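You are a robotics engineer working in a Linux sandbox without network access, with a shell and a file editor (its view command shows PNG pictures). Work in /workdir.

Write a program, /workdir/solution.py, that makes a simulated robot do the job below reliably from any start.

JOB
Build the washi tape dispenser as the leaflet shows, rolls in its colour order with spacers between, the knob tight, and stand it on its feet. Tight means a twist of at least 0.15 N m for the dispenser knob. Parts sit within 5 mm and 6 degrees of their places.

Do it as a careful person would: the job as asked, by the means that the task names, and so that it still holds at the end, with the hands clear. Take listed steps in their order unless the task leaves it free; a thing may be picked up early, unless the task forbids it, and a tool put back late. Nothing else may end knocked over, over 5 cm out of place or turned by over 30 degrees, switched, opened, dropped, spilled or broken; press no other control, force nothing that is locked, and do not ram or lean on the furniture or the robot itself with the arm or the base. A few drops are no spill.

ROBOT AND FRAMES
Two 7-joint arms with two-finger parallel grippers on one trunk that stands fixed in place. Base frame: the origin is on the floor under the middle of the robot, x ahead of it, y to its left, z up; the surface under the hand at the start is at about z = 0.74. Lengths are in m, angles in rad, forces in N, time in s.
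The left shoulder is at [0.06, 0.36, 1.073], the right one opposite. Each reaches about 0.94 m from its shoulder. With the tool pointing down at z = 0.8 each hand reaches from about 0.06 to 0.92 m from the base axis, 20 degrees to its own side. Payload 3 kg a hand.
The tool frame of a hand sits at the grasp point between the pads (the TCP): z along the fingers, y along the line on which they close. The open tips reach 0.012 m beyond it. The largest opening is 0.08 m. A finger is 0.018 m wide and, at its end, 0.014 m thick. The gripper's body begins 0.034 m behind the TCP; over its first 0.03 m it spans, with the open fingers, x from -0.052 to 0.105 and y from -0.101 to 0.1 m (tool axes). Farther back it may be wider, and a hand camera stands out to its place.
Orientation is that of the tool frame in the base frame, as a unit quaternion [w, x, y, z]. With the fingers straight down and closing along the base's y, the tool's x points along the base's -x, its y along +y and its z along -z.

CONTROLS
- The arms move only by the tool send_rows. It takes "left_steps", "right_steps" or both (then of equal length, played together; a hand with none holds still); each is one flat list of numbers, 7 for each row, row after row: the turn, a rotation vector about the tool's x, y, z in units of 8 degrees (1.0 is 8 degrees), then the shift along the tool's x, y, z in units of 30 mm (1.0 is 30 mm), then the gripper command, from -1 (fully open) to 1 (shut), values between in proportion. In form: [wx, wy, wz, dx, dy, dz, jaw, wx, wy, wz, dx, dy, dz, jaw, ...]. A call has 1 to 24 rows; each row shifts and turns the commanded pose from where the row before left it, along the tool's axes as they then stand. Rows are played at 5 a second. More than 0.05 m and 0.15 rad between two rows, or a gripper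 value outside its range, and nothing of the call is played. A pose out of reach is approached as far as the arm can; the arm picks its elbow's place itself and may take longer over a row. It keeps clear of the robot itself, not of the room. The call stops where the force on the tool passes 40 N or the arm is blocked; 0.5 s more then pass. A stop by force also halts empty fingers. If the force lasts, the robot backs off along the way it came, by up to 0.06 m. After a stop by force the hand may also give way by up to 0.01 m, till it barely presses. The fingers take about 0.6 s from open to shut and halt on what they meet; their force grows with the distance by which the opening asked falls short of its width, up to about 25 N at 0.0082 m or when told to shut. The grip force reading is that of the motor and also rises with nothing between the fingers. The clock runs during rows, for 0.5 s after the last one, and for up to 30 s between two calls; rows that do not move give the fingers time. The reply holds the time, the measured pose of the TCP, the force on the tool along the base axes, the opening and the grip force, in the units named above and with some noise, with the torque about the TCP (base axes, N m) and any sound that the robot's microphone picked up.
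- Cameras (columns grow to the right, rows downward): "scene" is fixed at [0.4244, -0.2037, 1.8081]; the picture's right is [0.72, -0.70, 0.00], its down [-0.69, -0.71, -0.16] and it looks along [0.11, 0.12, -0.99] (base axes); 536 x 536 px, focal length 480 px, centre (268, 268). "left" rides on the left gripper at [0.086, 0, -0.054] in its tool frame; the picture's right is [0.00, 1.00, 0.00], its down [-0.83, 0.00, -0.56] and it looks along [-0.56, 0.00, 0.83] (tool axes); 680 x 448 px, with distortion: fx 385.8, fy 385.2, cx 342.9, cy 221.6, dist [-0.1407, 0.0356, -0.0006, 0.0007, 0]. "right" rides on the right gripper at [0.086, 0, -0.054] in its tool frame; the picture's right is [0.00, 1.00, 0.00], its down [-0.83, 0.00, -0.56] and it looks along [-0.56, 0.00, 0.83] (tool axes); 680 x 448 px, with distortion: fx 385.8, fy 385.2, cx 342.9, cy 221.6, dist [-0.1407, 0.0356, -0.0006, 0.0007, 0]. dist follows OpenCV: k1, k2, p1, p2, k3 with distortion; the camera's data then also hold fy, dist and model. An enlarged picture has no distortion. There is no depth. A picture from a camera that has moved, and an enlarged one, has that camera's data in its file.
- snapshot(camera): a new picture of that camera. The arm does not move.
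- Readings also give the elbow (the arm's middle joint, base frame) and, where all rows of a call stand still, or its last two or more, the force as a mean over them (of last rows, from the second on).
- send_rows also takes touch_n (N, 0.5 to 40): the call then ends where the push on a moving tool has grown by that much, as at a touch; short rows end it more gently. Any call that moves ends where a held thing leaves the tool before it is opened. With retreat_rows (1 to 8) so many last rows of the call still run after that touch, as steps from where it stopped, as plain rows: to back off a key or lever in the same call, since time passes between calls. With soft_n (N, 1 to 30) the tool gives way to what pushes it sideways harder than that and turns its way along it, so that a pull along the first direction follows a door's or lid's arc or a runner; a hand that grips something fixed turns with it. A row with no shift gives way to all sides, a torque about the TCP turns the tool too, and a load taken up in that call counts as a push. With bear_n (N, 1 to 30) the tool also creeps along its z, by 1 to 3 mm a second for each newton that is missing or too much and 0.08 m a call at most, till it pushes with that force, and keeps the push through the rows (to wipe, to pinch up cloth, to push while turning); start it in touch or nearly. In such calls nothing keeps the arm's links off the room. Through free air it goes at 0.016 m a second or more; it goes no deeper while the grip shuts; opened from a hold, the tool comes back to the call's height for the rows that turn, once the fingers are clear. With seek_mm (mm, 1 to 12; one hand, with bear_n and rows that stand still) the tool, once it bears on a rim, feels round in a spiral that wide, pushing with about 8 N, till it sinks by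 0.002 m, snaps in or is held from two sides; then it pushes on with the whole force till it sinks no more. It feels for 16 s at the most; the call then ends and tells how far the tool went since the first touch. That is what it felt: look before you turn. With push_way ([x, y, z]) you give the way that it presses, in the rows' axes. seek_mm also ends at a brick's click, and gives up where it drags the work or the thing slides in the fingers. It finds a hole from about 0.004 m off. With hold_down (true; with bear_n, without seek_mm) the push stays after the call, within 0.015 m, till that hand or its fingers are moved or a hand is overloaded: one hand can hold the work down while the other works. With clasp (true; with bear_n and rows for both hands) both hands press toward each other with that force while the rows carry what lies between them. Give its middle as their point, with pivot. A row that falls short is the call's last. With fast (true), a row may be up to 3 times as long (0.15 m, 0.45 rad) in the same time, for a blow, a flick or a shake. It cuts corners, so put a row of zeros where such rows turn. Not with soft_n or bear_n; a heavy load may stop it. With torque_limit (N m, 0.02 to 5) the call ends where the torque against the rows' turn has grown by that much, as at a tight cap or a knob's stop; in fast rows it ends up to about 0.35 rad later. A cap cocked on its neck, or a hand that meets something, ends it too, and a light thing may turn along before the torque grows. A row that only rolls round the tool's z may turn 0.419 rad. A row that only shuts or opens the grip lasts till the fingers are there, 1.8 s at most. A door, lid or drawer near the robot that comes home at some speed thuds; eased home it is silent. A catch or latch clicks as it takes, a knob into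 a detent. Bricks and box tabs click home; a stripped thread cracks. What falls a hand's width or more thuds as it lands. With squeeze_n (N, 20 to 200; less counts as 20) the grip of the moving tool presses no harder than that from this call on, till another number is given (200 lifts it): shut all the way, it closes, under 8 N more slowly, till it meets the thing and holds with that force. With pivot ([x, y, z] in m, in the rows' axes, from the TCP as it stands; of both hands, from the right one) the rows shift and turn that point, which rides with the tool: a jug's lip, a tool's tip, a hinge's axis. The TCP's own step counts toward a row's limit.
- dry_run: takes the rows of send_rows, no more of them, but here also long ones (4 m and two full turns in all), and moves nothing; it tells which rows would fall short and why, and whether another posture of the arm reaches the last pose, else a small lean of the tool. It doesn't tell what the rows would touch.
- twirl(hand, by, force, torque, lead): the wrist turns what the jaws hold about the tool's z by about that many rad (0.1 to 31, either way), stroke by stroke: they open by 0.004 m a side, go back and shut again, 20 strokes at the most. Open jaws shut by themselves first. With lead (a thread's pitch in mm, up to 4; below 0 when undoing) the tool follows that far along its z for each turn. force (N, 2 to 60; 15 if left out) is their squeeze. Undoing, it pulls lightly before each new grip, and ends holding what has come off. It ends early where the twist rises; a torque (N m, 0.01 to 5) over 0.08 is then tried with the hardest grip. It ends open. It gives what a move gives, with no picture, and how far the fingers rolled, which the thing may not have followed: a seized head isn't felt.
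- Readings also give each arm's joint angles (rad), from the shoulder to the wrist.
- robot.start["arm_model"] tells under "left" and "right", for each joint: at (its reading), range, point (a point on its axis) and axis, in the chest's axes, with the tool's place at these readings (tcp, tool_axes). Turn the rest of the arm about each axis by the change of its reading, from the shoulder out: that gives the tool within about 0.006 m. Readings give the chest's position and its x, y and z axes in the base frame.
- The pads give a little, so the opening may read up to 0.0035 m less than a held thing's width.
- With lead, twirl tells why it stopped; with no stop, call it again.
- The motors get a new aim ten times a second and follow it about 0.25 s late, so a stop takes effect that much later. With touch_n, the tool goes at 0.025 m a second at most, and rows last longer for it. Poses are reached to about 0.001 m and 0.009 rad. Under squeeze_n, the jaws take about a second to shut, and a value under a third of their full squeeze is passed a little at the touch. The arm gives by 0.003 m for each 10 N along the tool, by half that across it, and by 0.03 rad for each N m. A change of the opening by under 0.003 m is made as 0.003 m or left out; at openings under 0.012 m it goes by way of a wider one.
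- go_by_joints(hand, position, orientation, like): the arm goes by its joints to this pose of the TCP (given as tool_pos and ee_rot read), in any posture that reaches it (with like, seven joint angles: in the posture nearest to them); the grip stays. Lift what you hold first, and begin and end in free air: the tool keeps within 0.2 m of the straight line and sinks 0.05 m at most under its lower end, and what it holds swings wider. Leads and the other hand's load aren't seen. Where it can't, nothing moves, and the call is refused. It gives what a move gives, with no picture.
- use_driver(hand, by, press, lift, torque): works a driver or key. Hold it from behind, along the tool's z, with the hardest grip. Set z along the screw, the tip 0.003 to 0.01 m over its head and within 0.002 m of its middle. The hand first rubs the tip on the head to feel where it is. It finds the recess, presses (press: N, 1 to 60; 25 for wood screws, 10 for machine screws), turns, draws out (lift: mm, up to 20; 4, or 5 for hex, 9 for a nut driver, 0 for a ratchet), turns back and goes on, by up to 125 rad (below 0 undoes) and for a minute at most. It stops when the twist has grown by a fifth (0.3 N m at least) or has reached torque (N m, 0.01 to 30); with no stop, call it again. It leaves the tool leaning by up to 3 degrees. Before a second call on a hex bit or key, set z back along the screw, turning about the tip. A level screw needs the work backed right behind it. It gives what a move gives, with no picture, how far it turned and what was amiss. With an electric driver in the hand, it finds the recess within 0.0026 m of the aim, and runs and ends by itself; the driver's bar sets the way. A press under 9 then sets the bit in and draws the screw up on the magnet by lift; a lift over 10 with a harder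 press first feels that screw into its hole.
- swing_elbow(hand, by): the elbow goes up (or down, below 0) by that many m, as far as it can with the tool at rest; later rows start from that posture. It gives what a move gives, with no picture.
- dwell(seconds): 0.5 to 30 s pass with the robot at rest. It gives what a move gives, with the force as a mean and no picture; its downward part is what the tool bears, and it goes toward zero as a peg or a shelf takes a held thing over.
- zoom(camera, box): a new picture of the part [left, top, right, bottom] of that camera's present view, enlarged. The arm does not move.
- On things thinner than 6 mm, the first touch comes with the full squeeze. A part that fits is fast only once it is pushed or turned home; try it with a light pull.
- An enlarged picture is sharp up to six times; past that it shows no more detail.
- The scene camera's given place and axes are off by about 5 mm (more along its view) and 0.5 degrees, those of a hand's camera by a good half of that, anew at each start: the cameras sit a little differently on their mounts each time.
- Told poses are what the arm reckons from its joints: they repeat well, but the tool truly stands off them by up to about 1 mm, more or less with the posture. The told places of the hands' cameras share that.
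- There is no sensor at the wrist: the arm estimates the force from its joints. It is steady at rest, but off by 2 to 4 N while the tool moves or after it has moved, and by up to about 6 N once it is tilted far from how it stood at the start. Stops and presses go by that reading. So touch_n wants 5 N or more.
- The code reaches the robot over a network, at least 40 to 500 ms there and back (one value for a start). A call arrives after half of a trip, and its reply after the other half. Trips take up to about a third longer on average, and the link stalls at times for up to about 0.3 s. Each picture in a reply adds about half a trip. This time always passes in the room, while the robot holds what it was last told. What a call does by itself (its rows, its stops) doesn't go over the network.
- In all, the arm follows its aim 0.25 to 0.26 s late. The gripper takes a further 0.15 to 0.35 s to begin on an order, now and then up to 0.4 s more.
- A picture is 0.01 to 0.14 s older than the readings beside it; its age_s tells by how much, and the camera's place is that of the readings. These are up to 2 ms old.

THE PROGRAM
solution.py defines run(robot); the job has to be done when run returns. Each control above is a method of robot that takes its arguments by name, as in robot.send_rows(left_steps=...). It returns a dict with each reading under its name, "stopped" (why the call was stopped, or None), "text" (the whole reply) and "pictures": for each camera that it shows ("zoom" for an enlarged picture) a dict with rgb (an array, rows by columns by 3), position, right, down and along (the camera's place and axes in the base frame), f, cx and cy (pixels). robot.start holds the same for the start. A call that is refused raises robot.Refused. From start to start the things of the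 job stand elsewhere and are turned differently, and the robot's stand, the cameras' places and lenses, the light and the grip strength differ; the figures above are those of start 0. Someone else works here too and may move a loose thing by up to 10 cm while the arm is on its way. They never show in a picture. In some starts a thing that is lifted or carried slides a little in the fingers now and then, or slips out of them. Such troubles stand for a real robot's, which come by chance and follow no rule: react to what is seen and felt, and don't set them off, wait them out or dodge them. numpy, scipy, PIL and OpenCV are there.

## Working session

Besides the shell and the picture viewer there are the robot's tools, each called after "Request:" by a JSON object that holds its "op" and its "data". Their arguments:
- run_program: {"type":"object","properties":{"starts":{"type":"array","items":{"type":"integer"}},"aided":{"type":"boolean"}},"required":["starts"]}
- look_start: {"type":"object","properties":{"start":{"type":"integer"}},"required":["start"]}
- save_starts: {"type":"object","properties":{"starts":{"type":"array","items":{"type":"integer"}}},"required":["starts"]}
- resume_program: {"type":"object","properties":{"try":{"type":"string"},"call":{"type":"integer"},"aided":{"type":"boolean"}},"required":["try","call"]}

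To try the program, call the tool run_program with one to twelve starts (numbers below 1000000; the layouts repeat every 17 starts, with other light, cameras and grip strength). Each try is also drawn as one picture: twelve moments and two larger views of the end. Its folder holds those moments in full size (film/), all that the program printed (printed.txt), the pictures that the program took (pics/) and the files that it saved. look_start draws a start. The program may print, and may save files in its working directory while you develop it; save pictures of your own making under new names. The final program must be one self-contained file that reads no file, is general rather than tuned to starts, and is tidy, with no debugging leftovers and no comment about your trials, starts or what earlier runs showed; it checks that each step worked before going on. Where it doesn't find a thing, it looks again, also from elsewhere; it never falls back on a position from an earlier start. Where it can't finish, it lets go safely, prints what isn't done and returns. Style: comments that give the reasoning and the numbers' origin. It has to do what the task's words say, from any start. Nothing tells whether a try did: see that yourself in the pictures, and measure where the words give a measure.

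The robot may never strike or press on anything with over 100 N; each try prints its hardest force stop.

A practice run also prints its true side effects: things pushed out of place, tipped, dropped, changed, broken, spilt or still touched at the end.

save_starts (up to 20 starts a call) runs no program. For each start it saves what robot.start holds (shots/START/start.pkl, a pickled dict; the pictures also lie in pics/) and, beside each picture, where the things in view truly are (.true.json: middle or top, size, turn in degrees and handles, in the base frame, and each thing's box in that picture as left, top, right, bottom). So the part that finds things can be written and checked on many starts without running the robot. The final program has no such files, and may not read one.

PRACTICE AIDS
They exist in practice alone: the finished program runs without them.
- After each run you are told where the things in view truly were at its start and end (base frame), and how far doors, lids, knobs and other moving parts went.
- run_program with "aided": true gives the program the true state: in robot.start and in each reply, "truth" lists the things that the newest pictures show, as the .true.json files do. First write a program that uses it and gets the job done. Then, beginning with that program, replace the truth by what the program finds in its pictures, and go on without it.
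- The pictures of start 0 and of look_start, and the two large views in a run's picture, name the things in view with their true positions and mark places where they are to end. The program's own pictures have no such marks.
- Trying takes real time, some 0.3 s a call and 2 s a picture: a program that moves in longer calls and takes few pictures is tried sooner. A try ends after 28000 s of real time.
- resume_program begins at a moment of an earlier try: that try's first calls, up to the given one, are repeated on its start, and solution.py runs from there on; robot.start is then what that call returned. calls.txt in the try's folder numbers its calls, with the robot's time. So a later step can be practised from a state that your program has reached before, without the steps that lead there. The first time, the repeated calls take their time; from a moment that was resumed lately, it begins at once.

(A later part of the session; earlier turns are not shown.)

```bash
cd /workdir; cat src/c_vision.py
```

```text
# ------------------------------------------------------------------------------------ vision

GOOD_FIT = 0.65  # the right place has 0.8 to 1 of an outline on edges, a wrong one about half


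class View:
    """One picture, with the poses of tool and camera. blockers are what stands in its way,
    as pairs of solids and their pose."""

    def __init__(self, picture, tool, mount, gains, blockers):
        self.picture, self.tool, self.blockers = picture, tool, list(blockers)
        self.camera = tool @ mount
        self.eye = self.camera[:3, 3]
        image = cv2.GaussianBlur((picture["rgb"] * gains).astype(np.float32), (0, 0), 0.8)
        self.extent = np.array(image.shape[1::-1])
        self.hsv = cv2.cvtColor(image, cv2.COLOR_RGB2HSV)
        # Shadows change brightness alone, so for edges it counts less than colour.
        self.image = image - 0.6 * image.mean(2, keepdims=True)
        self.maps = {}

    def pixels(self, points):
        return project(self.picture, self.camera, points)

    def pixel_size(self, point):
        return np.linalg.norm(point - self.eye) / self.picture["f"]

    def inside(self, pixels):
        return ((pixels > 2) & (pixels < self.extent - 3)).all(-1)

    def shows(self, points):
        shown = self.inside(self.pixels(points))
        for solids, pose in self.blockers:
            back = inverse(pose)
            shown &= ~hidden(apply(back, points), apply(back, self.eye), solids, MM)
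        return shown

    def read(self, values, pixels):
        """A map's values at these pixels, zero outside the picture."""
        column, row = np.moveaxis(np.clip(pixels + 0.5, 0, self.extent - 1).astype(int), -1, 0)
        return values[row, column] * self.inside(pixels)

    def colour(self, name):
        if name not in self.maps:
            hue, width, least, most = COLOURS[name]
            h, s, v = np.moveaxis(self.hsv, -1, 0)
            match = (abs((h - hue + 180) % 360 - 180) <= width) & (s >= least) & (s <= most)
            if name == "white":  # it may have no hue to speak of, but is brighter than the trays
                match = (match | (s <= 0.2)) & (v > 90)
            self.maps[name] = match & (v > 20)
        return self.maps[name]

    def orientation(self, blur):
        """Edge directions as complex numbers of twice the angle, near 1 in size on any clear
        edge, so that neither the light nor the background's colour decides a match."""
        if blur not in self.maps:
            slope = slopes(self.image, blur)
            self.maps[blur] = (slope ** 2).sum(-1) / ((abs(slope) ** 2).sum(-1) + 150)
        return self.maps[blur]

    def border(self, colour, blur):
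        """The direction in which a colour ends, as complex numbers."""
        if (colour, blur) not in self.maps:
            self.maps[colour, blur] = -slopes(self.colour(colour).astype(np.float32), blur)
        return self.maps[colour, blur]

    def outline(self, shape, pose, sure=False):
        """The shape's edge points that are in sight, their outward normals in the picture as
        complex numbers, and the share of the whole outline that they make up."""
        points, *vectors = shape.edges(pose, self.eye, sure)
        keep = self.shows(points)
        points = points[keep]
        along, outward = ((self.pixels(points + 0.1 * MM * vector[keep]) - self.pixels(points))
                          @ [1, 1j] for vector in vectors)
        normals = 1j * along / (abs(along) + 1e-12)
        normals *= np.where((outward * normals.conj()).real < 0, -1, 1)
        return points, normals, keep.sum() / max(len(keep), 1)

    def colour_share(self, shape, pose, shifts=np.zeros((1, 1, 3))):
        hits = [self.read(self.colour(colour), self.pixels(points[self.shows(points)] + shifts))
                for colour, points in shape.paint(pose, self.eye)]
        hits = np.hstack(hits) if hits else np.zeros((len(shifts), 0))
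        return hits.mean(1) if hits.shape[1] > 3 else np.ones(len(shifts))

    def scores(self, shape, pose, shifts, step):
        """How well edges and colour match for each shift of the pose, at a grain of step m."""
        points, normals, seen = self.outline(shape, pose)
        if seen < 0.25 or not len(shifts):
            return np.zeros(len(shifts))
        blur = max(1, round(0.45 * step / self.pixel_size(points.mean(0))))
        pixels = self.pixels(points + shifts[:, None])
        match = self.read(self.orientation(blur), pixels) * normals.conj() ** 2
        if shape.colour:
            match += self.read(self.border(shape.colour, blur), pixels) * normals.conj()
        # Rare directions weigh more, so that a rod's short ends count as much as its sides.
        weights = 1 / ((normals[:, None] * normals.conj()).real ** 2).sum(1)
        return (match.real @ weights / weights.sum() * min(1, seen + 0.3)
                + 0.4 * self.colour_share(shape, pose, shifts[:, None]))

    def nearest_edges(self, points, normals, window):
        """Offsets (pixels) along the normals to the strongest edges, and which ones are clear."""
        steps = np.arange(-window - 1, window + 1.01, 0.5)
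        profile = 0
        for aside in (-1.5j, 0, 1.5j):
            line = (self.pixels(points) @ [1, 1j])[:, None] + (steps + aside) * normals[:, None]
            profile = profile + cv2.remap(self.image, np.float32(line.real), np.float32(line.imag),
                                          cv2.INTER_CUBIC) / 3
        slope = np.linalg.norm(profile[:, 2:] - profile[:, :-2], axis=2)
        best = slope[:, 1:-1].argmax(1) + 1
        before, peak, after = (slope[np.arange(len(best)), best + k] for k in (-1, 0, 1))
        between = 0.5 * (before - after) / np.minimum(before - 2 * peak + after, -1e-6)
        clear = (peak > 2) & (peak >= before) & (peak >= after)
        return steps[best + 1] + 0.5 * np.clip(between, -1, 1), clear

    def quality(self, shape, pose):
        """Share of the visible outline that lies on edges; zero unless the colour is right."""
        points, normals, seen = self.outline(shape, pose, sure=True)
        if seen < 0.35 or len(points) < 12 or self.colour_share(shape, pose)[0] < 0.5:
            return 0.0
        # With this blur an edge counts up to about 0.7 mm away, the rings' play on the axle.
        blur = max(1, round(0.3 * MM / self.pixel_size(points.mean(0))))
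        found = self.read(self.orientation(blur), self.pixels(points)) * normals.conj() ** 2
        matched = found.real > np.maximum(0.7 * abs(found), 0.1)
        # Long straight edges match even where the thing has slid along them, so the direction
        # that fits worst counts for half.
        weights = (normals * np.exp(1j * np.arange(12) * 15 * DEG)[:, None]).real ** 2
        worst = ((weights @ matched + 1.5 * matched.mean()) / (weights.sum(1) + 2)).min()
        return (matched.mean() + worst) / 2

    def colour_fit(self, shape, pose):
        """Share of the visible outline at which the shape's colour ends, to within 2 mm."""
        points, normals, _ = self.outline(shape, pose, sure=True)
        step = np.column_stack([normals.real, normals.imag]) * 2 * MM / self.pixel_size(pose[:3, 3])
        inner, outer = (self.read(self.colour(shape.colour), self.pixels(points) + side * step)
                        for side in (-1, 1))
        return np.sum(inner > outer) / max(len(points), 40)


def slopes(image, blur):
    """Gradients as complex numbers, scaled so that a step reads as its height."""
    image = cv2.GaussianBlur(image, (0, 0), blur)
    return (cv2.Sobel(image, -1, 1, 0) + 1j * cv2.Sobel(image, -1, 0, 1)) * (2.5 * blur / 8)


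def project(lens, camera, points):
    local = (np.asarray(points) - camera[:3, 3]) @ camera[:3, :3]
    depth = np.maximum(local[..., 2], 1e-3)
    # The distortion formula folds back far outside the picture.
    x, y = np.clip(local[..., 0] / depth, -1.5, 1.5), np.clip(local[..., 1] / depth, -1.5, 1.5)
    if "dist" in lens:
        k1, k2, p1, p2, k3 = lens["dist"]
        r2 = x * x + y * y
        radial = 1 + r2 * (k1 + r2 * (k2 + r2 * k3))
        x, y = (x * radial + 2 * p1 * x * y + p2 * (r2 + 2 * x * x),
                y * radial + 2 * p2 * x * y + p1 * (r2 + 2 * y * y))
    return np.stack([lens["f"] * x + lens["cx"], lens.get("fy", lens["f"]) * y + lens["cy"]], -1)


def lattice(reach, step):
    """All points of a grid with this step, out to reach on each axis."""
    counts = 2 * np.ceil(np.divide(reach, step)).astype(int) + 1
    axes = [np.linspace(-end, end, count) for end, count in zip(reach, counts)]
    return np.array(list(itertools.product(*axes)))


def strides(shape, pose, basis, step):
    """The shifts and turns about the basis frame that move the shape by about one step."""
    points = apply(inverse(basis) @ pose, shape.cloud) ** 2
    levers = np.sqrt((points.sum(1, keepdims=True) - points).max(0))
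    return np.r_[step, step, step, 1.3 * step / levers]


def search(view, shape, pose, basis, reach, step):
    """The best pose on a grid of shifts and turns about the basis frame."""
    shifts = lattice(reach[:3], step) @ basis[:3, :3].T
    best, best_score = pose, -np.inf
    for turn in lattice(reach[3:], strides(shape, pose, basis, step)[3:]):
        trial = turned(pose, basis[:3, 3], basis[:3, :3] @ turn)
        # The small cost of a turn settles ties in favour of the expected pose.
        scores = view.scores(shape, trial, shifts, step) - 0.002 * np.linalg.norm(turn)
        if scores.max() > best_score:
            best, best_score = frame(shifts[scores.argmax()]) @ trial, scores.max()
    return best


def refine(view, shape, pose, expected, basis, spread):
    """Least squares on sub-pixel edges near a pose. spread tells for each shift and turn about
    the basis frame how far the thing may plausibly be from the expected pose; zero holds it."""
    free = np.flatnonzero(spread)
    spread = np.asarray(spread)[free]

    def moved(units):
        six = np.zeros(6)
        six[free] = units * spread
        return basis @ nudge(six) @ inverse(basis)

    units = offset(basis, pose @ inverse(expected) @ basis)[free] / spread
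    for window in (1.2 * MM, 0.8 * MM, 0.55 * MM):
        points, normals, _ = view.outline(shape, moved(units) @ expected)
        if len(points) < 12:
            break
        size = view.pixel_size(points.mean(0))
        offsets, clear = view.nearest_edges(points, normals, max(2.0, window / size))
        resting = apply(inverse(moved(units)), points)
        flow = [view.pixels(apply(moved(units + 0.01 * e), resting)) - view.pixels(points)
                for e in np.eye(len(free))]
        rates = (np.array(flow) @ [1, 1j] * normals.conj()).real.T[clear] * size / 0.01
        gaps, change = offsets[clear] * size, np.zeros(len(free))
        # Errors of neighbouring points go together: an outline is worth about 20 independent
        # points, each good to 0.15 mm. Beyond twice its spread, the expectation loses weight.
        worth = 20 / max(len(gaps), 20) / (0.15 * MM) ** 2
        trust = np.eye(len(free)) / (1 + units @ units / 4)
        for _ in range(6):
            weights = worth / (1 + ((gaps - rates @ change) / (0.3 * window)) ** 2)
            change = np.linalg.solve(rates.T * weights @ rates + trust,
                                     rates.T * weights @ gaps - trust @ units)
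        units += change
    return moved(units) @ expected


def locate(view, shape, expected, reaches, spread, basis=None, doubt=0.0):
    """Fits a shape where it is expected and, coarse to fine, within each of the reaches until
    one fit is beyond doubt. Returns the best pose and the quality of its fit.

    reaches and spread refer to the basis frame, by default the base axes at the shape's middle.
    Each wider reach has to give a fit that is better by the doubt.
    """
    basis = frame(apply(expected, shape.middle)) if basis is None else basis
    finest = max(MM, 1.5 * view.pixel_size(apply(expected, shape.middle)))

    def judged(pose, bonus):
        pose = refine(view, shape, pose, expected, basis, spread)
        quality = view.quality(shape, pose)
        score = view.scores(shape, pose, np.zeros((1, 3)), finest)[0]
        return quality + score + bonus, quality, pose

    fits = [judged(expected, 0.05)]
    for index, reach in enumerate(reaches):
        pose = search(view, shape, expected, basis, reach, 3 * finest)
        near = np.minimum(reach, strides(shape, expected, basis, 3 * finest))
        for _ in range(2):
            centre = frame(apply(pose @ inverse(expected), basis[:3, 3]), basis[:3, :3])
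            pose = search(view, shape, pose, centre, near, finest)
        fits.append(judged(pose, -doubt * index))
        _, quality, pose = max(fits, key=lambda fit: fit[0])
        if quality > GOOD_FIT + 0.15:
            break
    return pose, quality


def locate_resting(view, shape, pose, reach=10 * MM, turn=8 * DEG, rise=0.4 * MM):
    """Fits a thing that stands level, at about the given height."""
    if shape.round and abs(pose[2, 2]) > 0.9:
        turn = 0
    reaches = [[reach, reach, 0, 0, 0, angle] for angle in sorted({min(turn, 25 * DEG), turn})]
    return locate(view, shape, pose, reaches, [5 * MM, 5 * MM, rise, 0, 0, min(turn, 5 * DEG)])


def peaks(shifts, scores, count):
    """The indices of the best scores whose shifts lie at least 20 mm apart."""
    left, found = np.argsort(-scores, kind="stable"), []
    while len(left) and len(found) < count:
        found.append(left[0])
        left = left[np.linalg.norm(shifts[left] - shifts[left[0]], axis=1) > 20 * MM]
    return found


def find(view, shape, pose, radius, count=4):
    """All good fits of a resting thing within a radius of the pose, turned any way, best first."""
    step, cell = 3 * MM, 45 * MM
    middle = apply(pose, shape.middle)
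    shifts = lattice([radius, radius, 0], step)
    shifts = shifts[view.inside(view.pixels(middle + shifts))]
    scores = np.zeros(len(shifts))
    if shape.core is not None:
        core = apply(pose, shape.core) if abs(pose[2, 2]) > 0.9 else middle[None]
        scores = view.read(view.colour(shape.colour), view.pixels(core + shifts[:, None])).mean(1)
        shifts, scores = shifts[scores > 0.6], scores[scores > 0.6]
    if abs(pose[2, 2]) > 0.9 and shape.coaxial:
        # Round solids look the same however they are turned, but not from wherever they are seen.
        rounds = Shape(shape.coaxial, shape.covers)
        cells = np.round(shifts / cell) * cell
        for centre in np.unique(cells, axis=0):
            here = (cells == centre).all(1)
            scores[here] = view.scores(rounds, frame(centre) @ pose, shifts[here] - centre, step)
    fits = []
    for index in peaks(shifts, scores, count):
        fit, quality = locate_resting(view, shape, frame(shifts[index]) @ pose, 12 * MM, np.pi, 0)
        whole = view.inside(view.pixels(apply(fit, shape.cloud))).mean() > 0.9
        new = all(span(fit[:3, 3], other[:3, 3]) > 0.02 for other, _ in fits)
        if quality > GOOD_FIT and whole and new:
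            fits.append((fit, quality))
    return sorted(fits, key=lambda fit: -fit[1])


def locate_tilted(view, shape, pose):
    """Fits a thing that may lean any way. Its distance only shows in its size, so is less exact."""
    angles = np.array([15, 15, 8 * (not shape.round)]) * DEG
    return locate(view, shape, pose, [np.r_[8 * MM, 8 * MM, 8 * MM, angles]],
                  np.r_[8 * MM, 8 * MM, 8 * MM, angles / 2], pose @ frame(shape.middle))


def tumbles(shape, tilts, step):
    """Yields the orientations that have one of these tilts (deg), about a step apart."""
    stride = strides(shape, frame(), frame(shape.middle), step)[3:]
    yaws = [0] if shape.round else np.arange(0, 2 * np.pi, stride[2])
    for tilt in np.array(tilts) * DEG:
        count = 1 + int(2 * np.pi * np.sin(tilt) / stride[:2].min())
        for way, yaw in itertools.product(np.arange(count) * 2 * np.pi / count, yaws):
            yield rotation_by(level(way) * tilt) @ rotation_by(UP * yaw)


def fallen_poses(view, shape, centre, radius, tilts):
    """Rough poses, best first, for a thing whose lowest point is about as high as the centre."""
    step, size = 4 * MM, int(45 * MM / view.pixel_size(centre)) + 1
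    coloured = cv2.blur(np.float32(view.colour(shape.colour)), (size, size)) > 0.08
    shifts = lattice([radius, radius, 0], step)
    best, poses = np.zeros(len(shifts)), np.zeros((len(shifts), 4, 4))
    for axes in tumbles(shape, tilts, step):
        middle = centre - UP * ((shape.cloud - shape.middle) @ axes[2]).min()
        pose, scores = frame(middle - axes @ shape.middle, axes), np.zeros(len(shifts))
        likely = np.flatnonzero(view.read(coloured, view.pixels(middle + shifts)))
        likely = likely[view.colour_share(shape, pose, shifts[likely, None]) > 0.6]
        scores[likely] = view.scores(shape, pose, shifts[likely], step)
        poses[scores > best], best = pose, np.maximum(best, scores)
    return [frame(shifts[k]) @ poses[k] for k in peaks(shifts, best, 12) if best[k] > 0]


def find_tray(view, middle):
    """The pose of a tray, given the middle of the parts that lie on it, or None."""
    pose = upright([middle[0], middle[1], TABLE])
    pose = search(view, TRAY, pose, pose, [0.07, 0.07, 0, 0, 0, 45 * DEG], 7 * MM)
    pose = search(view, TRAY, pose, pose, [9 * MM, 9 * MM, 0, 0, 0, 3 * DEG], 3 * MM)
    # Of the score, 0.4 comes from having no colour to match.
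    return pose if view.scores(TRAY, pose, np.zeros((1, 3)), 3 * MM)[0] > 0.7 else None
```

```bash
cd /workdir; cat src/b_shapes.py; cat dev/hand.py
```

```text
# ------------------------------------------------------------------------------------ shapes

def circle(radius, centre=(0, 0)):
    """Points (m) and outward normals of a circle given in mm."""
    angles = np.linspace(0, 2 * np.pi, int(np.clip(3 * radius, 14, 56)), endpoint=False)
    normals = np.column_stack([np.cos(angles), np.sin(angles), 0 * angles])
    return (radius * normals + [*centre, 0]) * MM, normals


def polygon(corners):
    """Points (m) and outward normals along an outline given anticlockwise in mm."""
    corners = np.column_stack([corners, np.zeros(len(corners))])
    points, normals = [], []
    for a, b in zip(corners, np.roll(corners, -1, axis=0)):
        length = np.linalg.norm(b - a)
        clear = min(0.3, 4 / length)  # the real corners are rounded
        for share in np.linspace(clear, 1 - clear, int(np.clip(length / 3, 2, 40))):
            points.append((a + share * (b - a)) * MM)
            normals.append(np.cross(b - a, UP) / length)
    return np.array(points), np.array(normals)


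class Solid:
    """A convex prism along z, in mm: round for a radius, else with the given corners.

    A chamfer is a prism of its smaller radius; only the rim at its free end is a real edge.
    Faint holes have the same colour on both sides of their rim.
    """

    def __init__(self, outline, low, high, colour=None, holes=(), faint=(), chamfer=None):
        self.radius = outline * MM if np.isscalar(outline) else None
        self.centre = np.zeros(3)
        self.rim, self.normals = circle(outline) if self.radius else polygon(outline)
        self.low, self.high, self.colour, self.chamfer = low * MM, high * MM, colour, chamfer
        self.holes, self.sure_holes = [circle(*hole) for hole in (*holes, *faint)], len(holes)
        sides = np.unique(self.normals.round(6), axis=0, return_index=True)[1]
        self.planes = np.vstack([self.normals[sides], UP, -UP])
        self.limits = np.r_[(self.rim * self.normals).sum(1)[sides], self.high, -self.low]

    def shifted(self, shift):
        other, flat = copy.copy(self), shift * [1, 1, 0]
        other.centre, other.rim = self.centre + flat, self.rim + flat
        other.low, other.high = self.low + shift[2], self.high + shift[2]
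        other.holes = [(points + flat, normals) for points, normals in self.holes]
        other.limits = self.limits + self.planes @ shift
        return other

    def hides(self, points, eye, margin):
        """Which points' lines of sight pass through this solid, grown by the margin."""
        rate = (eye - points) @ self.planes.T + 1e-12
        crossing = (self.limits + margin - points @ self.planes.T) / rate
        return np.where(rate < 0, crossing, 0).max(1) < np.where(rate > 0, crossing, 1).min(1)

    def caps(self, eye):
        """The height of each end and whether its face is turned to the eye."""
        caps = {"low": (self.low, eye[2] < self.low), "high": (self.high, eye[2] > self.high)}
        return [caps[self.chamfer]] if self.chamfer else caps.values()

    def edges(self, eye, creases):
        """Yields the edges that the eye sees: points, directions and the way out of the solid.
        A crease, between an end and a wall that are both in sight, shows only in some light."""
        across = ((eye - self.rim) * self.normals).sum(1)
        # The wall has to look 8 mrad (3 pixels) high, or its two edges run together.
        distinct = (self.high - self.low) * across > 0.008 * np.sum((eye - UP * self.high) ** 2)
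        for height, open_to_view in self.caps(eye):
            keep = ((across > 0) != open_to_view) | ((across > 0) & bool(self.chamfer))
            keep |= distinct & open_to_view & creases
            yield self.rim[keep] + UP * height, np.cross(UP, self.normals[keep]), self.normals[keep]
            if open_to_view:
                for points, normals in self.holes[:None if creases else self.sure_holes]:
                    points = self.hole_outline(points + UP * height, normals, eye)
                    yield points, np.cross(UP, normals), -normals
        if self.radius and not self.chamfer:
            count = int(np.clip((self.high - self.low) / (2 * MM), 1, 40))
            axis = self.centre + UP * np.linspace(self.low, self.high, count + 2)[1:-1, None]
            opening = np.arccos(self.radius / max(span(eye, self.centre), self.radius))
            for side in (-opening, opening):
                outward = np.tile(level(bearing(eye - self.centre) + side), (count, 1))
                yield axis + self.radius * outward, np.tile(UP, (count, 1)), outward

    def hole_outline(self, rim, normals, eye):
        """A deep hole shows by its dark wall, but a spacer's shallow wall is as bright as its
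        face. From as near as the fingers (0.105 m) that wall looks 9 pixels high, and the far side
        of the outline is then the lower rim. It is given where it appears in the upper face."""
        depth = self.high - self.low
        if depth > 4 * MM or np.linalg.norm(eye - self.centre) > 0.125:
            return rim
        far = ((rim - eye) * normals).sum(1, keepdims=True) > 0
        return rim + far * (eye - rim) * [1, 1, 0] * depth / (depth + abs(eye[2] - rim[0, 2]))

    def paint(self, eye):
        """Points that show the colour: near the rim of an open end and on the facing wall."""
        wall = self.rim[self.normals @ level(bearing(eye - self.centre)) > 0.7][::2]
        face = 0.88 * self.rim[::2] + 0.12 * self.centre
        count = int(np.clip((self.high - self.low) / (7 * MM), 0, 8))
        points = [wall + UP * z for z in np.linspace(self.low, self.high, count + 2)[1:-1]]
        points += [face + UP * z for z, open_to_view in self.caps(eye) if open_to_view]
        return np.vstack(points + [wall[:0]])


class Shape:
    """A rigid thing. Its solids are fitted to pictures; its covers only hide them.

    middle is the point (mm) about which searches turn it. core holds points round that middle
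    which show its colour whichever way the thing is turned on the table.
    """

    def __init__(self, solids, covers=(), middle=(0, 0, 0), core=None):
        self.solids, self.covers = list(solids), list(covers)
        self.middle, self.core = np.array(middle) * MM, core
        colours = {solid.colour for solid in self.solids} - {None}
        self.colour = colours.pop() if len(colours) == 1 else None
        self.coaxial = [solid for solid in self.solids if solid.radius and not solid.centre.any()]
        self.round = self.coaxial == self.solids
        self.cloud = np.vstack([solid.rim + UP * height for solid in self.solids
                                for height in np.linspace(solid.low, solid.high, 4)])

    def unhidden(self, points, eye):
        return ~(hidden(points, eye, self.solids, -0.4 * MM) | hidden(points, eye, self.covers, MM))

    def edges(self, pose, eye, sure):
        """The edges in sight; if sure, only those that part one colour from another."""
        eye, pieces = apply(inverse(pose), eye), []
        for solid in self.solids:
            alike = [other for other in self.solids
                     if sure and other is not solid and other.colour == solid.colour]
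            for piece in solid.edges(eye, creases=not sure):
                backed = hidden(piece[0], 2 * piece[0] - eye, alike, -0.4 * MM)
                pieces.append([part[~backed] for part in piece])
        points, *vectors = (np.vstack(part) for part in zip(*pieces))
        keep = self.unhidden(points, eye)
        return apply(pose, points[keep]), *(vector[keep] @ pose[:3, :3].T for vector in vectors)

    def paint(self, pose, eye):
        """The colours in sight, each with the points that should show it."""
        eye = apply(inverse(pose), eye)
        for colour in {solid.colour for solid in self.solids} - {None}:
            points = np.vstack([s.paint(eye) for s in self.solids if s.colour == colour])
            yield colour, apply(pose, points[self.unhidden(points, eye)])

    def behind(self, covers):
        return Shape(self.solids, self.covers + covers, self.middle / MM, self.core)


def shifted(solids, shift):
    return [solid.shifted(shift) for solid in solids]


def hidden(points, eye, solids, margin):
    """Which points lie behind any of the solids."""
    result = np.zeros(len(points), bool)
    for solid in solids:
        result |= solid.hides(points, eye, margin)
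    return result


def ring_core(radius, height):
    return circle(radius)[0][::4] + UP * height * MM


def rod_core(low, high):
    return np.linspace(low, high, 8)[:, None] * UP * MM


# All sizes are in mm and were measured on the parts in calibrated pictures. A part's frame has
# its origin under its own axis. On both plates x points away from the rail, y away from the foot.
PLATE = [(-57, -30), (32, -30), (28, 6.2), (26.5, 12.2), (23.2, 17.9), (18.2, 22.4),
         (12.2, 25.1), (6.1, 26), (-20, 26), (-57, 2)]
FOOT = 30 * MM  # from the axle to the plates' flat edge
RAIL_HOLE = (-44, -8)
BASE = Solid(PLATE, 0.4, 8.6, "wood", holes=[(5, RAIL_HOLE)])  # 9 thick, with eased edges
COLUMN = Solid(14.45, 9, 114, "wood")
AXLE_TOP = [Solid(12.45, 114, 116, "wood", chamfer="high"),
            Solid(6, 116, 123.4, "wood"), Solid(4.85, 123.4, 124.9, "wood", chamfer="high"),
            Solid(3, 124.9, 134.6), Solid(2, 134.6, 135.8, chamfer="high")]
AXLE_HEIGHT = 136 * MM
AXLE = Shape([COLUMN, BASE, *AXLE_TOP], core=rod_core(25, 105))
# The leaflet's order, from the base plate up.
COLOUR_ORDER = ("pink", "orange", "yellow", "green", "blue", "purple")
# The two circles on a roll's face are the edges of its white core.
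ROLLS = {colour: Shape([Solid(22.05, 0, 15, colour, holes=[(16.65,)], faint=[(15.2,)])],
                       middle=(0, 0, 7.5), core=ring_core(19, 15)) for colour in COLOUR_ORDER}
SPACER = Shape([Solid(25, 0, 3, "white", holes=[(15.15,)])],
               middle=(0, 0, 1.5), core=ring_core(20, 3))
RAIL = Shape([Solid(6.5, 8, 115, "teal"),
              Solid(4.2, 1.2, 8, "teal"), Solid(3, 0, 1.2, "teal", chamfer="low"),
              Solid(4.2, 115, 121.8, "teal"), Solid(3, 121.8, 123, "teal", chamfer="high")],
             middle=(0, 0, 61.5), core=rod_core(50, 105))
SIDE = Shape([Solid(PLATE, 0.3, 8.8, "wood", holes=[(6.75,), (5, RAIL_HOLE)])],
             middle=(-10, -2, 4.5), core=ring_core(21, 9) + [-10 * MM, -2 * MM, 0])
KNOB = Shape([Solid(14.55, 1.7, 15.5, "pink"), Solid(12.2, 15.5, 18.3, "pink", chamfer="high")],
             middle=(0, 0, 9), core=np.vstack([ring_core(5, 18), ring_core(11, 18)]))
TRAY_HALF, TRAY_FLOOR, PEDESTAL = 135 * MM, 4 * MM, 12 * MM
TRAY = Shape([Solid([(-135, -135), (135, -135), (135, 135), (-135, 135)], 0, 12)])
TRAY_RIM = Shape([Solid([(-h, -h), (h, -h), (h, h), (-h, h)], 0, 12) for h in (124, 129, 134)])
# The rail's block and the spacers' pedestals, with heights from the table.
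STANDS = {RAIL: Shape([Solid(19, 0, 35)]), SPACER: Shape([Solid(20, 0, 12)])}
RAIL_IN_BLOCK = RAIL.behind(shifted(STANDS[RAIL].solids, -8 * MM * UP))

# Hue and its half width in degrees, then the least and greatest saturation, after white balance.
# The ranges are centred on the parts' colours in light and in shade; shade tints white blue.
COLOURS = {"pink": (338, 26, 0.25, 1), "orange": (25, 11, 0.48, 1), "yellow": (48, 11, 0.42, 1),
           "green": (130, 30, 0.27, 1), "blue": (213, 17, 0.3, 1), "purple": (267, 28, 0.2, 1),
           "teal": (179, 17, 0.3, 1), "wood": (32, 14, 0.2, 0.72), "white": (215, 45, 0, 0.32)}


"""dev: hand.py SRCDIR HALF [slide x,y,z mm] : repeats the recorded in-hand measures"""
import sys,glob,pickle,types,time
exec(''.join(open(f).read() for f in sorted(glob.glob(sys.argv[1]+'/[a-y]_*.py')))); cv2.setNumThreads(1)
np.set_printoptions(precision=1,suppress=True,sign=' ',floatmode='fixed')
slide=np.array([float(x) for x in sys.argv[3].split(',')])*MM if len(sys.argv)>3 else np.zeros(3)
only=sys.argv[4].split(',') if len(sys.argv)>4 else None
parts={p.name:p for p in leaflet_steps()}; T={}; R=[]
for f in sorted(glob.glob('/tmp/hand/*.pkl'))[int(sys.argv[2])::2]:
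    for it in pickle.load(open(f,'rb')):
        if only and not any(o in it['part'] for o in only): continue
        shape=parts[it['part']].shape; tool=it['tool']
        blockers=[(s,tool@p) for s,p in Arm.fingers(types.SimpleNamespace(opening=it['opening']))]
        view=View(dict(it['pic'],rgb=cv2.imdecode(it['pic']['rgb'],1)),tool,it['mount'],it['gains'],blockers)
        spin=0 if shape.round else 1.5*DEG
        spread=[2*MM,.5*MM,1.5*MM,1.5*DEG,4*DEG,spin]; reaches=[[4*MM,0,4*MM,0,5*DEG,0],[15*MM,0,15*MM,0,35*DEG,0]]
        expected=frame(-tool[:3,:3]@slide)@it['expected']
        t=time.process_time(); pose,q=locate(view,shape,expected,reaches,spread,tool,doubt=.25); T.setdefault(it['part'].split()[-1] if 'roll' not in it['part'] and 'spacer' not in it['part'] else 'ring',[]).append(time.process_time()-t)
        d=discrepancy(pose,it['fit']); R.append(d)
        if d>2.5*MM or q<.68: print(f[-7:-4],it['n'],it['part'],f'q {q:.2f} was {it["q"]:.2f} differs {d/MM:.1f} from expected {discrepancy(pose,expected)/MM:.1f}',(tool[:3,:3].T@(apply(pose,shape.middle)-apply(it['fit'],shape.middle)))/MM,flush=True)
print(len(R),'fits',{k:round(np.mean(v),2) for k,v in T.items()})
```

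```bash
cd /workdir; cat src/d_arm.py; cat src/z_dev.py | head -100; ls /tmp/hand | wc -l
```

```text
# -------------------------------------------------------------------------------------- arms

ROW_TURN, ROW_SHIFT, FULL_OPENING = 8 * DEG, 0.03, 0.08  # units of send_rows
FINGERTIP = 12 * MM  # beyond the grasp point
CLEAR = TABLE + 0.19  # grasp point in transit: a held roll passes 40 mm over the axle's stud
STRIDE, PAUSE = 0.035, np.zeros(6)  # the longest row, and one that stands still
TOUCH = 10.0  # N; the force estimate is off by up to 6 N
CAMERA = np.array([86.25, 0, -54.5]) * MM  # its told place on the tool, from the pictures' data


def picture_axes(picture):
    """The camera's axes, made exactly square again after their rounding."""
    axes = np.array([picture["right"], picture["down"], picture["along"]]).T
    return Rotation.from_matrix(axes).as_matrix()


class Arm:
    """One arm with its gripper and camera. tool is the measured pose, aim the commanded one."""

    def __init__(self, robot, side):
        self.robot, self.side = robot, side
        self.outward = 1 if side == "left" else -1
        model = robot.start["arm_model"][side]
        self.shoulder = np.add(robot.start["chest position"], model["point"][0])
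        self.note(robot.start)
        self.aim, self.gap = self.tool.copy(), FULL_OPENING
        self.lens = robot.start["pictures"][side]
        self.mount = self.told_mount = frame(CAMERA, self.tool[:3, :3].T @ picture_axes(self.lens))
        # Pictures and readings of the tool disagree by a steady millimetre in the base frame.
        self.bias = self.lens["position"] - apply(self.tool, CAMERA)
        # The near-white tablecloth fills the brighter part of the picture above the fingers.
        pixels = self.lens["rgb"][:300].reshape(-1, 3).astype(float)
        brightness = pixels.sum(1)
        self.gains = 200 / np.median(pixels[brightness >= np.percentile(brightness, 70)], axis=0)
        self.first_view = self.view(self.lens)
        self.part, self.held = None, None  # what the fingers hold, and its pose in the tool frame
        self.rest = None  # the pose in which that can be put down again

    def note(self, reply):
        w, x, y, z = reply[self.side + "_ee_rot"]
        axes = Rotation.from_quat([x, y, z, w]).as_matrix()
        self.tool = frame(reply[self.side + "_tool_pos"], axes)
        self.opening = reply[self.side + "_opening"]
        self.push = reply[self.side + "_ft_force"][2]
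        self.wrist = reply[self.side + "_joint angles"][6]

    # Reach

    def azimuth(self, point):
        return bearing(point - self.shoulder)

    def spare_reach(self, tool):
        """By how much the wrist stays within the stretched arm (lengths from arm_model)."""
        flange = tool[:3, 3] - 0.207 * tool[:3, 2] - self.shoulder
        along = flange @ tool[:3, 2]
        return 0.719 - np.hypot(along, np.linalg.norm(flange - along * tool[:3, 2]) - 0.088)

    def spare_reach_over(self, point):
        return self.spare_reach(frame(point, pointing_down(0)))

    def twist(self, tool):
        """The heading against the line from the shoulder. It is about the angle of the last
        joint, whose range is -209 to 119 deg."""
        twist = wrap(heading_of(tool) - self.azimuth(tool[:3, 3])) * self.outward
        return wrap(twist + 45 * DEG) - 45 * DEG

    def spin_to(self, goal):
        """The turn about the vertical on the way to a goal; the short way round might lead
        through the wrist's stop."""
        twist = self.wrist + wrap(self.twist(self.aim) - self.wrist)
        swing = wrap(self.azimuth(goal[:3, 3]) - self.azimuth(self.aim[:3, 3]))
        return swing + (self.twist(goal) - twist) * self.outward

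    def can_take(self, tool):
        return self.spare_reach(tool) > 4 * MM and -195 * DEG < self.twist(tool) < 116 * DEG

    def leaning(self, point, heading):
        """The tool pointing down at a point, leaning outward no more than the reach demands."""
        outward = level(self.azimuth(point))
        for lean in np.arange(0, 26) * DEG:
            tool = frame(point, rotation_by(np.cross(outward, UP) * lean) @ pointing_down(heading))
            if self.spare_reach(tool) > 14 * MM:
                break
        return tool

    def looking_at(self, point, distance, heading, roll=0.0):
        """The tool pose that puts a point in the middle of the picture."""
        axes = pointing_down(heading, roll=roll)
        return frame(point - axes @ apply(self.mount, [0, 0, distance]), axes)

    # Motion

    @staticmethod
    def rows(start, goal, step, spin=0.0):
        """Rows along a straight line, of which spin is a turn about the vertical."""
        shift = goal[:3, 3] - start[:3, 3]
        tilt = rotation_vector(start[:3, :3].T @ rotation_by(-UP * spin) @ goal[:3, :3])
        count = max(np.linalg.norm(shift) / step, (abs(spin) + np.linalg.norm(tilt)) / 0.14, 1)
        poses = [frame(start[:3, 3] + shift * share,
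                       rotation_by(UP * spin * share) @ start[:3, :3] @ rotation_by(tilt * share))
                 for share in np.linspace(0, 1, int(np.ceil(count)) + 1)]
        return [offset(a, b) for a, b in zip(poses, poses[1:])]

    def play(self, rows, **options):
        """Plays rows of shifts (m) and turns (rad). Returns whether nothing stopped them."""
        jaw = 1 - 2 * self.gap / FULL_OPENING
        for first in range(0, len(rows), 24):
            batch = rows[first:first + 24]
            steps = [float(value) for row in batch
                     for value in (*row[3:] / ROW_TURN, *row[:3] / ROW_SHIFT, jaw)]
            reply = self.robot.send_rows(**{self.side + "_steps": steps}, **options)
            self.note(reply)
            if reply["stopped"] or "out of reach" in reply["text"]:
                on_line = "row's line" in reply["text"]
                self.aim = self.as_far_as_got(batch) if on_line else self.tool.copy()
                return False
            for row in batch:
                self.aim = self.aim @ nudge(row)
        return True

    def as_far_as_got(self, rows):
        """The pose on the rows' way that is nearest to the tool; a touch leaves the aim there."""
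        start, way = self.aim, []
        for row in rows:
            way += [start @ nudge(row * share) for share in np.linspace(0, 1, 20)]
            start = way[-1]
        return min(way, key=lambda pose: discrepancy(pose, self.tool))

    def move(self, *poses, step=STRIDE, **options):
        """Goes through the poses in straight lines. Returns whether nothing stopped it."""
        rows = []
        for start, goal in zip((self.aim, *poses), poses):
            # The arm lags by a row, so it would cut a corner without a pause.
            rows += [PAUSE] * bool(rows) + self.rows(start, goal, step)
        return self.play(rows, **options)

    def travel(self, goal):
        """Up to a clear height, across and down to the goal."""
        start, end = (raised(pose, max(0, self.clear_height() - pose[2, 3]))
                      for pose in (self.aim, goal))
        rows = self.rows(start, end, STRIDE, self.spin_to(goal))
        if start[2, 3] > self.aim[2, 3]:
            rows = self.rows(self.aim, start, STRIDE) + [PAUSE] + rows
        if end[2, 3] > goal[2, 3]:
            rows += [PAUSE] + self.rows(end, goal, STRIDE)
        if not self.play(rows):
            raise Retry("the arm was stopped on its way")
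        # Rows are relative, so errors in the aim would add up. What the tool is off by in free
        # air is such an error, plus about 0.5 mm of friction in the joints.
        if discrepancy(self.tool, goal) > 4 * MM:
            self.aim = self.tool.copy()
            self.move(goal)
        else:
            self.aim = self.aim @ nudge(offset(self.aim, self.tool) / 2)

    def clear_height(self):
        """The height at which the hand and what it holds pass 20 mm over the axle's stud."""
        overhang = apply(self.held, self.part.shape.cloud)[:, 2].max() if self.part else 0
        return max(CLEAR, TABLE + AXLE_HEIGHT + 0.02 + overhang)

    def rise(self):
        if self.aim[2, 3] < self.clear_height():
            self.move(raised(self.aim, self.clear_height() - self.aim[2, 3]), step=0.02)

    def feel(self, goal, step=4 * MM):
        """Moves slowly and stops at a touch. Returns whether the goal was reached."""
        return self.move(goal, step=step, touch_n=TOUCH)

    def correct(self, goal, point, tolerance):
        """Takes out the arm's lag of up to 1 mm at a point that rides with the tool. Small steps
        overshoot as the joints break loose, so each one takes out only a share."""
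        for share in (0.7, 0.5, 0.5, 0.3, 0.3, 0.3):
            error = point - apply(self.tool @ inverse(goal), point)
            if np.hypot(*error[:2]) < tolerance:
                break
            self.move(frame(error * share) @ self.aim)

    def open(self, gap):
        self.gap, self.part = min(gap, FULL_OPENING), None
        self.play([PAUSE])

    def close(self, width, force=20):
        """Shuts the fingers. Returns whether they met something of about this width."""
        self.gap = 0.0
        if not self.play([PAUSE], squeeze_n=force):  # tips that scrape the ground trip the stop
            self.play([offset(self.aim, raised(self.aim, 0.5 * MM))] + [PAUSE] * 8)
        return self.grips(width)

    def grips(self, width):
        return -4 * MM < self.opening - width < 2.5 * MM  # the pads give by up to 3.5 mm

    # Camera

    def fingers(self):
        """Both fingers with their poses in the tool frame: blocks that widen toward the hand."""
        half = self.opening / 2 / MM
        finger = Solid([(half, -34), (half + 60, -34), (half + 15, 12), (half, 12)], -12, 12)
        return [([finger], frame(rotation=np.array([[0, 0, side], [side, 0, 0], [0, 1, 0]])))
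                for side in (1, -1)]

    def view(self, picture):
        # The arm drifts by some tenths of a millimetre at rest, so the picture's data go first.
        camera = frame(picture["position"] - self.bias, picture_axes(picture))
        tool = camera @ inverse(self.told_mount)
        blockers = [(solids, tool @ pose) for solids, pose in self.fingers()]
        return View(picture, tool, self.mount, self.gains, blockers)

    def look(self, points=None, margin=15 * MM):
        """A picture, enlarged on the given points if that gains detail."""
        if points is not None:
            camera = self.tool @ self.mount
            pixels = project(self.lens, camera, points)
            extent = np.array(self.lens["rgb"].shape[1::-1])
            border = margin * self.lens["f"] / np.linalg.norm(points.mean(0) - camera[:3, 3])
            low, high = np.clip([pixels.min(0) - border, pixels.max(0) + border], 0, extent)
            size = max(*(high - low) / extent, 0.25) * extent
            if size[0] < 0.9 * extent[0]:
                corner = np.clip((low + high - size) / 2, 0, extent - size)
                box = [int(value) for value in (*corner, *corner + size)]
                return self.view(self.robot.zoom(camera=self.side, box=box)["pictures"]["zoom"])
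        return self.view(self.robot.snapshot(camera=self.side)["pictures"][self.side])

    def calibrate(self, sightings, middles):
        """Finds the camera's true mount from rings seen from several sides, and returns the
        error that is left. Each sighting holds the tool's pose and, by their indices, the rings'
        middles in the camera's frame. middles are the rings' rough places, at their known heights.
        """
        # The mount is off by about 3 mm and 5 mrad, each told pose by 0.3 mm and 1.2 mrad.
        spreads = np.repeat([[3, 5]] + [[0.3, 1.2]] * len(sightings), 3, axis=1) * MM

        def errors(values):
            mount, *slips = map(nudge, values[:spreads.size].reshape(-1, 6) * spreads)
            places = middles + values[spreads.size:].reshape(-1, 2) @ np.eye(2, 3) * MM
            for (tool, rings), slip in zip(sightings, slips):
                expected = apply(inverse(tool @ slip @ self.told_mount @ mount), places)
                for index, seen in rings.items():  # only its direction is exact, to about 0.08 mm
                    yield from (expected[index] - seen * expected[index, 2] / seen[2])[:2]

        def residuals(values):
            return np.r_[np.fromiter(errors(values), float) / (0.08 * MM), values[:spreads.size]]

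        values = np.zeros(spreads.size + 2 * len(middles))
        for loss in ("soft_l1", "cauchy"):
            values = least_squares(residuals, values, loss=loss, f_scale=2.0).x
        self.mount = self.told_mount @ nudge(values[:6] * spreads[0])
        return np.median([abs(error) for error in errors(values)])




# ======== development hooks (not part of the final program)
import pickle as _pickle, sys as _sys, time as _time
np.set_printoptions(precision=4, suppress=True, linewidth=200)
class _Recorder:
    """Logs every call; the first calls may come from an earlier log."""
    def __init__(self, robot, replay=None, upto=0):
        self._robot, self._old, self._upto, self.n = robot, replay, upto, 0
        self._file = open("rec.pkl", "wb") if robot is not None else None
        self.Refused = robot.Refused if robot is not None else KeyError
        self.start = self._unpack(replay[0][2]) if replay else robot.start
        self._save("start", {}, self.start); self.truth = {}; self._note(self.start); self.clock = 0
    def _unpack(self, r):
        r = dict(r); r["pictures"] = {k: dict(p, rgb=cv2.imdecode(p["rgb"], 1)) for k, p in r.get("pictures", {}).items()}; return r
    def _save(self, name, kw, r):
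        if self._file:
            r = dict(r); r["pictures"] = {k: dict(p, rgb=cv2.imencode(".png", p["rgb"])[1]) for k, p in (r.get("pictures") or {}).items()}
            _pickle.dump((name, kw, r), self._file); self._file.flush()
    def _note(self, r):
        if r.get("truth"): self.truth = r["truth"]
        self.clock = r.get("clock", getattr(self, "clock", 0))
    def __getattr__(self, name):
        def call(**kw):
            self.n += 1
            if self._old and self.n <= self._upto:
                if self.n >= len(self._old) or self._old[self.n][0] != name and {name, self._old[self.n][0]} != {"zoom", "snapshot"}:
                    raise SystemExit(f"replay ends or diverges at {self.n}: {name}")
                r = self._unpack(self._old[self.n][2])
                if r["pictures"]:
                    p = list(r["pictures"].values())[0]; r["pictures"] = {"zoom" if name == "zoom" else kw["camera"]: p}
            else:
                r = getattr(self._robot, name)(**kw)
            self._save(name, kw, r); self._note(r)
            extra = [l for l in r["text"].split("\n") if not l.startswith(("left_", "right_", "chest", "clock", "stops so far")) and "joints allow" not in l]
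            if name == "send_rows" and extra: print("   !", self.n, extra)
            return r
        return call
def _load(path):
    out = []
    with open(path, "rb") as f:
        while True:
            try: out.append(_pickle.load(f))
            except EOFError: return out
_R = [None]; _FITS = []; _T0 = _time.time()
def _true(point):
    t = min(_R[0].truth, key=lambda t: np.linalg.norm(np.array(t["centre"]) - point), default=None)
    return "" if t is None else f"true {t['name']} d={((point - t['centre']) * 1e3).round(1)} yaw {t['yaw']} tilt {t['tilt']}"
def _wrap(cls, name, after):
    f = getattr(cls, name)
    def g(self, *a, **k):
        r = f(self, *a, **k); print(f"[{_R[0].n} t={_R[0].clock:.0f} w={_time.time()-_T0:.0f}] {name}", after(self, r, *a)); return r
    setattr(cls, name, g)
def _pp(T): return f"{(T[:3, 3] * 1e3).round(1)} yaw {np.degrees(bearing(T[:3, 0])):.1f} tilt {np.degrees(tilt_of(T)):.1f}"
_wrap(Arm, "calibrate", lambda s, r, a, b: f"{s.side} n={sum(len(x[1]) for x in a)} res {r*1e3:.3f} mount {(s.mount[:3,3]*1e3).round(2)} {(rotation_vector(s.told_mount[:3,:3].T@s.mount[:3,:3])*1e3).round(1)}")
_wrap(Arm, "close", lambda s, r, *a: f"{s.side} {r} {s.opening} F {s.push}")
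_wrap(Arm, "correct", lambda s, r, g, p, t: f"err {((apply(s.tool @ inverse(g), p) - p) * 1e3).round(2)}")
_wrap(Job, "survey", lambda s, r: f"site {s.site} front {s.front:.3f} trays {[_pp(t) for t in s.trays.values()]} missing {[p.name for p in s.parts if p.pose is None]}")
_wrap(Job, "plan_grasp", lambda s, r, a, p: f"{p.name} {_pp(p.pose)} {a.side} gap {r[0]:.4f} turn {np.degrees(r[1]):.0f} {r[2:]} clear {np.array(clearances(s.grasp_pose(a, p, *r[1:]), r[0], s.obstacles(p))) * 1e3}")
_wrap(Job, "spot", lambda s, r, v, p, *a: "None" if r is None else f"{p.name} {_pp(r)} {_true(apply(r, p.shape.middle))}")
_wrap(Job, "choose_site", lambda s, r, *a: f"{r}")
_wrap(Job, "hand_over", lambda s, r, *a: f"{r.side}")
_wrap(Job, "see_axle", lambda s, r, *a: f"{r} {_pp(s.axle)} {_true(apply(s.axle, [-.0125, -.002, .068]))}")
_wrap(Job, "measure_held", lambda s, r, a, *v: f"{((apply(a.held, a.part.shape.middle + UP * .0465 * (a.part.shape is RAIL)) - UP * a.part.above) * 1e3).round(1)} axis {np.degrees(a.held[:2, 2]).round(1)} {_true(apply(r.tool @ a.held, a.part.shape.middle))}")
_wrap(Job, "close_up", lambda s, r, *a: _pp(r))
_wrap(Job, "lower", lambda s, r, a, *x: f"left {r*1e3:.1f} F {a.push}")
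_wrap(Job, "is_seated", lambda s, r, a, p: f"{p.name} {r} ======")
_wrap(Job, "stroke", lambda s, r, a, *x: f"{x} {r} q7 {a.wrist} {_pp(s.axle)} {_true(apply(s.axle, [0, 0, .137]))}")
_wrap(Job, "is_standing", lambda s, r, *x: f"{r}")
_locate = locate
def locate(view, shape, pose, *a, **k):
    fit, q = _locate(view, shape, pose, *a, **k)
    caller = _sys._getframe(1); caller = caller.f_back if caller.f_code.co_name == "locate_resting" else caller
    if _R[0]._robot is None: _FITS.append((_R[0].n, caller.f_code.co_name, view, shape, fit, list(view.blockers)))
    if caller.f_code.co_name not in ("find", "calibrate", "locate_tilted", "fit_fallen"):
        print(f"      fit {caller.f_code.co_name} q={q:.2f} c={view.colour_share(shape, fit)[0]:.2f} moved {((apply(fit, shape.middle) - apply(pose, shape.middle)) * 1e3).round(1)}")
    return fit, q
_fit = Job.fit
SKIP_RINGS = False; ATTEMPTS = 4
Job.fit = lambda s, p: None if SKIP_RINGS and p.is_ring else _fit(s, p)
_run = run
REPLAY = None
def run(robot):
    _R[0] = _Recorder(robot, *((_load(f"/workdir/runs/{REPLAY[0]}/rec.pkl"), REPLAY[1]) if REPLAY else ()))
    import builtins
    log = open("log.txt", "w"); _print = builtins.print
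    def p(*a, **k):
        _print(*a, **k, file=log); log.flush()
        if not str(a[0]).startswith(("[", " ")): _print(f"[{_R[0].n} t={_R[0].clock:.0f}]", *a)
    globals()["print"] = p
    print("wall", _time.strftime("%H:%M:%S"))
    _run(_R[0])
    print("end wall", _time.strftime("%H:%M:%S"))
48
```

```bash
cd /workdir; cat src/a_geometry.py; cat dev/sub.py; cat dev/hand_data.py
```

```text
"""Builds the washi tape dispenser axle up, tightens its knob and stands it on its feet.

Every part is found by fitting its known outline to the pictures of the hand cameras. Before a
part goes on, both the part in the fingers and its seat are measured with the same camera, so
that slides in the grip, moved things and most of the arm's own error drop out.
"""
import contextlib
import copy
import functools
import itertools

import cv2
import numpy as np
from scipy.optimize import least_squares
from scipy.spatial.transform import Rotation

MM = 0.001
DEG = np.pi / 180
UP = np.array([0.0, 0.0, 1.0])
TABLE = 0.74  # given with the job


class Failure(Exception):
    """A step cannot be completed."""


class Retry(Exception):
    """One attempt at a step has come to nothing; things have to be looked at anew."""


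# ---------------------------------------------------------------------------------- geometry

def frame(position=(0, 0, 0), rotation=np.eye(3)):
    pose = np.eye(4)
    pose[:3, :3], pose[:3, 3] = rotation, position
    return pose


def rotation_by(vector):
    return Rotation.from_rotvec(np.asarray(vector, float)).as_matrix()


def rotation_vector(rotation):
    return Rotation.from_matrix(rotation).as_rotvec()


def inverse(pose):
    return frame(-pose[:3, :3].T @ pose[:3, 3], pose[:3, :3].T)


def apply(pose, points):
    return np.asarray(points) @ pose[:3, :3].T + pose[:3, 3]


def nudge(six):
    """The pose for a shift (first three numbers) and a rotation vector (last three)."""
    return frame(six[:3], rotation_by(six[3:]))


def offset(start, goal):
    """The six numbers that nudge one pose onto another."""
    step = inverse(start) @ goal
    return np.r_[step[:3, 3], rotation_vector(step[:3, :3])]


def upright(position, yaw=0.0):
    return frame(position, rotation_by(UP * yaw))


def standing(pose):
    """The pose on the table under this one."""
    return upright([*pose[:2, 3], TABLE], bearing(pose[:3, 0]))


def raised(pose, height):
    return frame(UP * height) @ pose


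def turned(pose, point, vector):
    """The pose after a turn by a rotation vector about a point, both in the base frame."""
    return frame(point, rotation_by(vector)) @ frame(-np.asarray(point)) @ pose


def level(angle):
    return np.array([np.cos(angle), np.sin(angle), 0.0])


def bearing(vector):
    return np.arctan2(vector[1], vector[0])


def wrap(angle):
    return (angle + np.pi) % (2 * np.pi) - np.pi


def span(a, b):
    """Distance on the table between two points."""
    return np.hypot(a[0] - b[0], a[1] - b[1])


def turn_onto(a, b):
    """The shortest rotation vector that takes the direction a to b."""
    axis = np.cross(a, b)
    sine = np.linalg.norm(axis)
    return axis / max(sine, 1e-9) * np.arctan2(sine, a @ b)


def discrepancy(a, b):
    """How far two poses differ (m); a turn counts by what it does at 0.1 m."""
    return (np.linalg.norm(a[:3, 3] - b[:3, 3])
            + 0.1 * np.linalg.norm(rotation_vector(a[:3, :3].T @ b[:3, :3])))


def tilt_of(pose):
    return np.arccos(np.clip(pose[2, 2], -1, 1))


def pointing_down(heading, lean=0.0, roll=0.0):
    """Tool axes with the camera looking toward the heading; lean swings the tips that way."""
    return (rotation_by(UP * heading) @ rotation_by([0, -lean, 0]) @ rotation_by([roll, 0, 0])
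            @ np.diag([-1.0, 1.0, -1.0]))


def heading_of(tool):
    return bearing(tool[:3, 1]) - np.pi / 2


def sub(f,a,b):
    f='/workdir/src/'+f
    s=open(f).read(); assert s.count(a)==1,(f,a,s.count(a)); open(f,'w').write(s.replace(a,b))
"""dev: hand_data.py RUN : replays a run and saves its in-hand measures"""
import sys,io,contextlib,pickle
run_name=sys.argv[1]
exec(compile(open(f'/workdir/runs/{run_name}/solution.py').read(),'/tmp/rep.py','exec'))
cv2.setNumThreads(1)
log=_load(f'/workdir/runs/{run_name}/rec.pkl')
_R[0]=_Recorder(None,log,10**6)
OUT=[]
def locate(view,shape,pose,*a,**k):
    fit,q=_locate(view,shape,pose,*a,**k)
    c=sys._getframe(1)
    if c.f_code.co_name=='measure_held':
        arm=c.f_locals['arm']
        OUT.append(dict(n=_R[0].n,part=arm.part.name,pic=list(log[_R[0].n][2]['pictures'].values())[0],tool=view.tool,mount=arm.mount,gains=arm.gains,opening=arm.opening,expected=pose,fit=fit,q=q))
    return fit,q
try:
    with contextlib.redirect_stdout(io.StringIO()): _run(_R[0])
except (SystemExit,Exception) as e: print(run_name,repr(e))
pickle.dump(OUT,open(f'/tmp/hand/{run_name}.pkl','wb')); print(run_name,len(OUT),_R[0].n,len(log))
```

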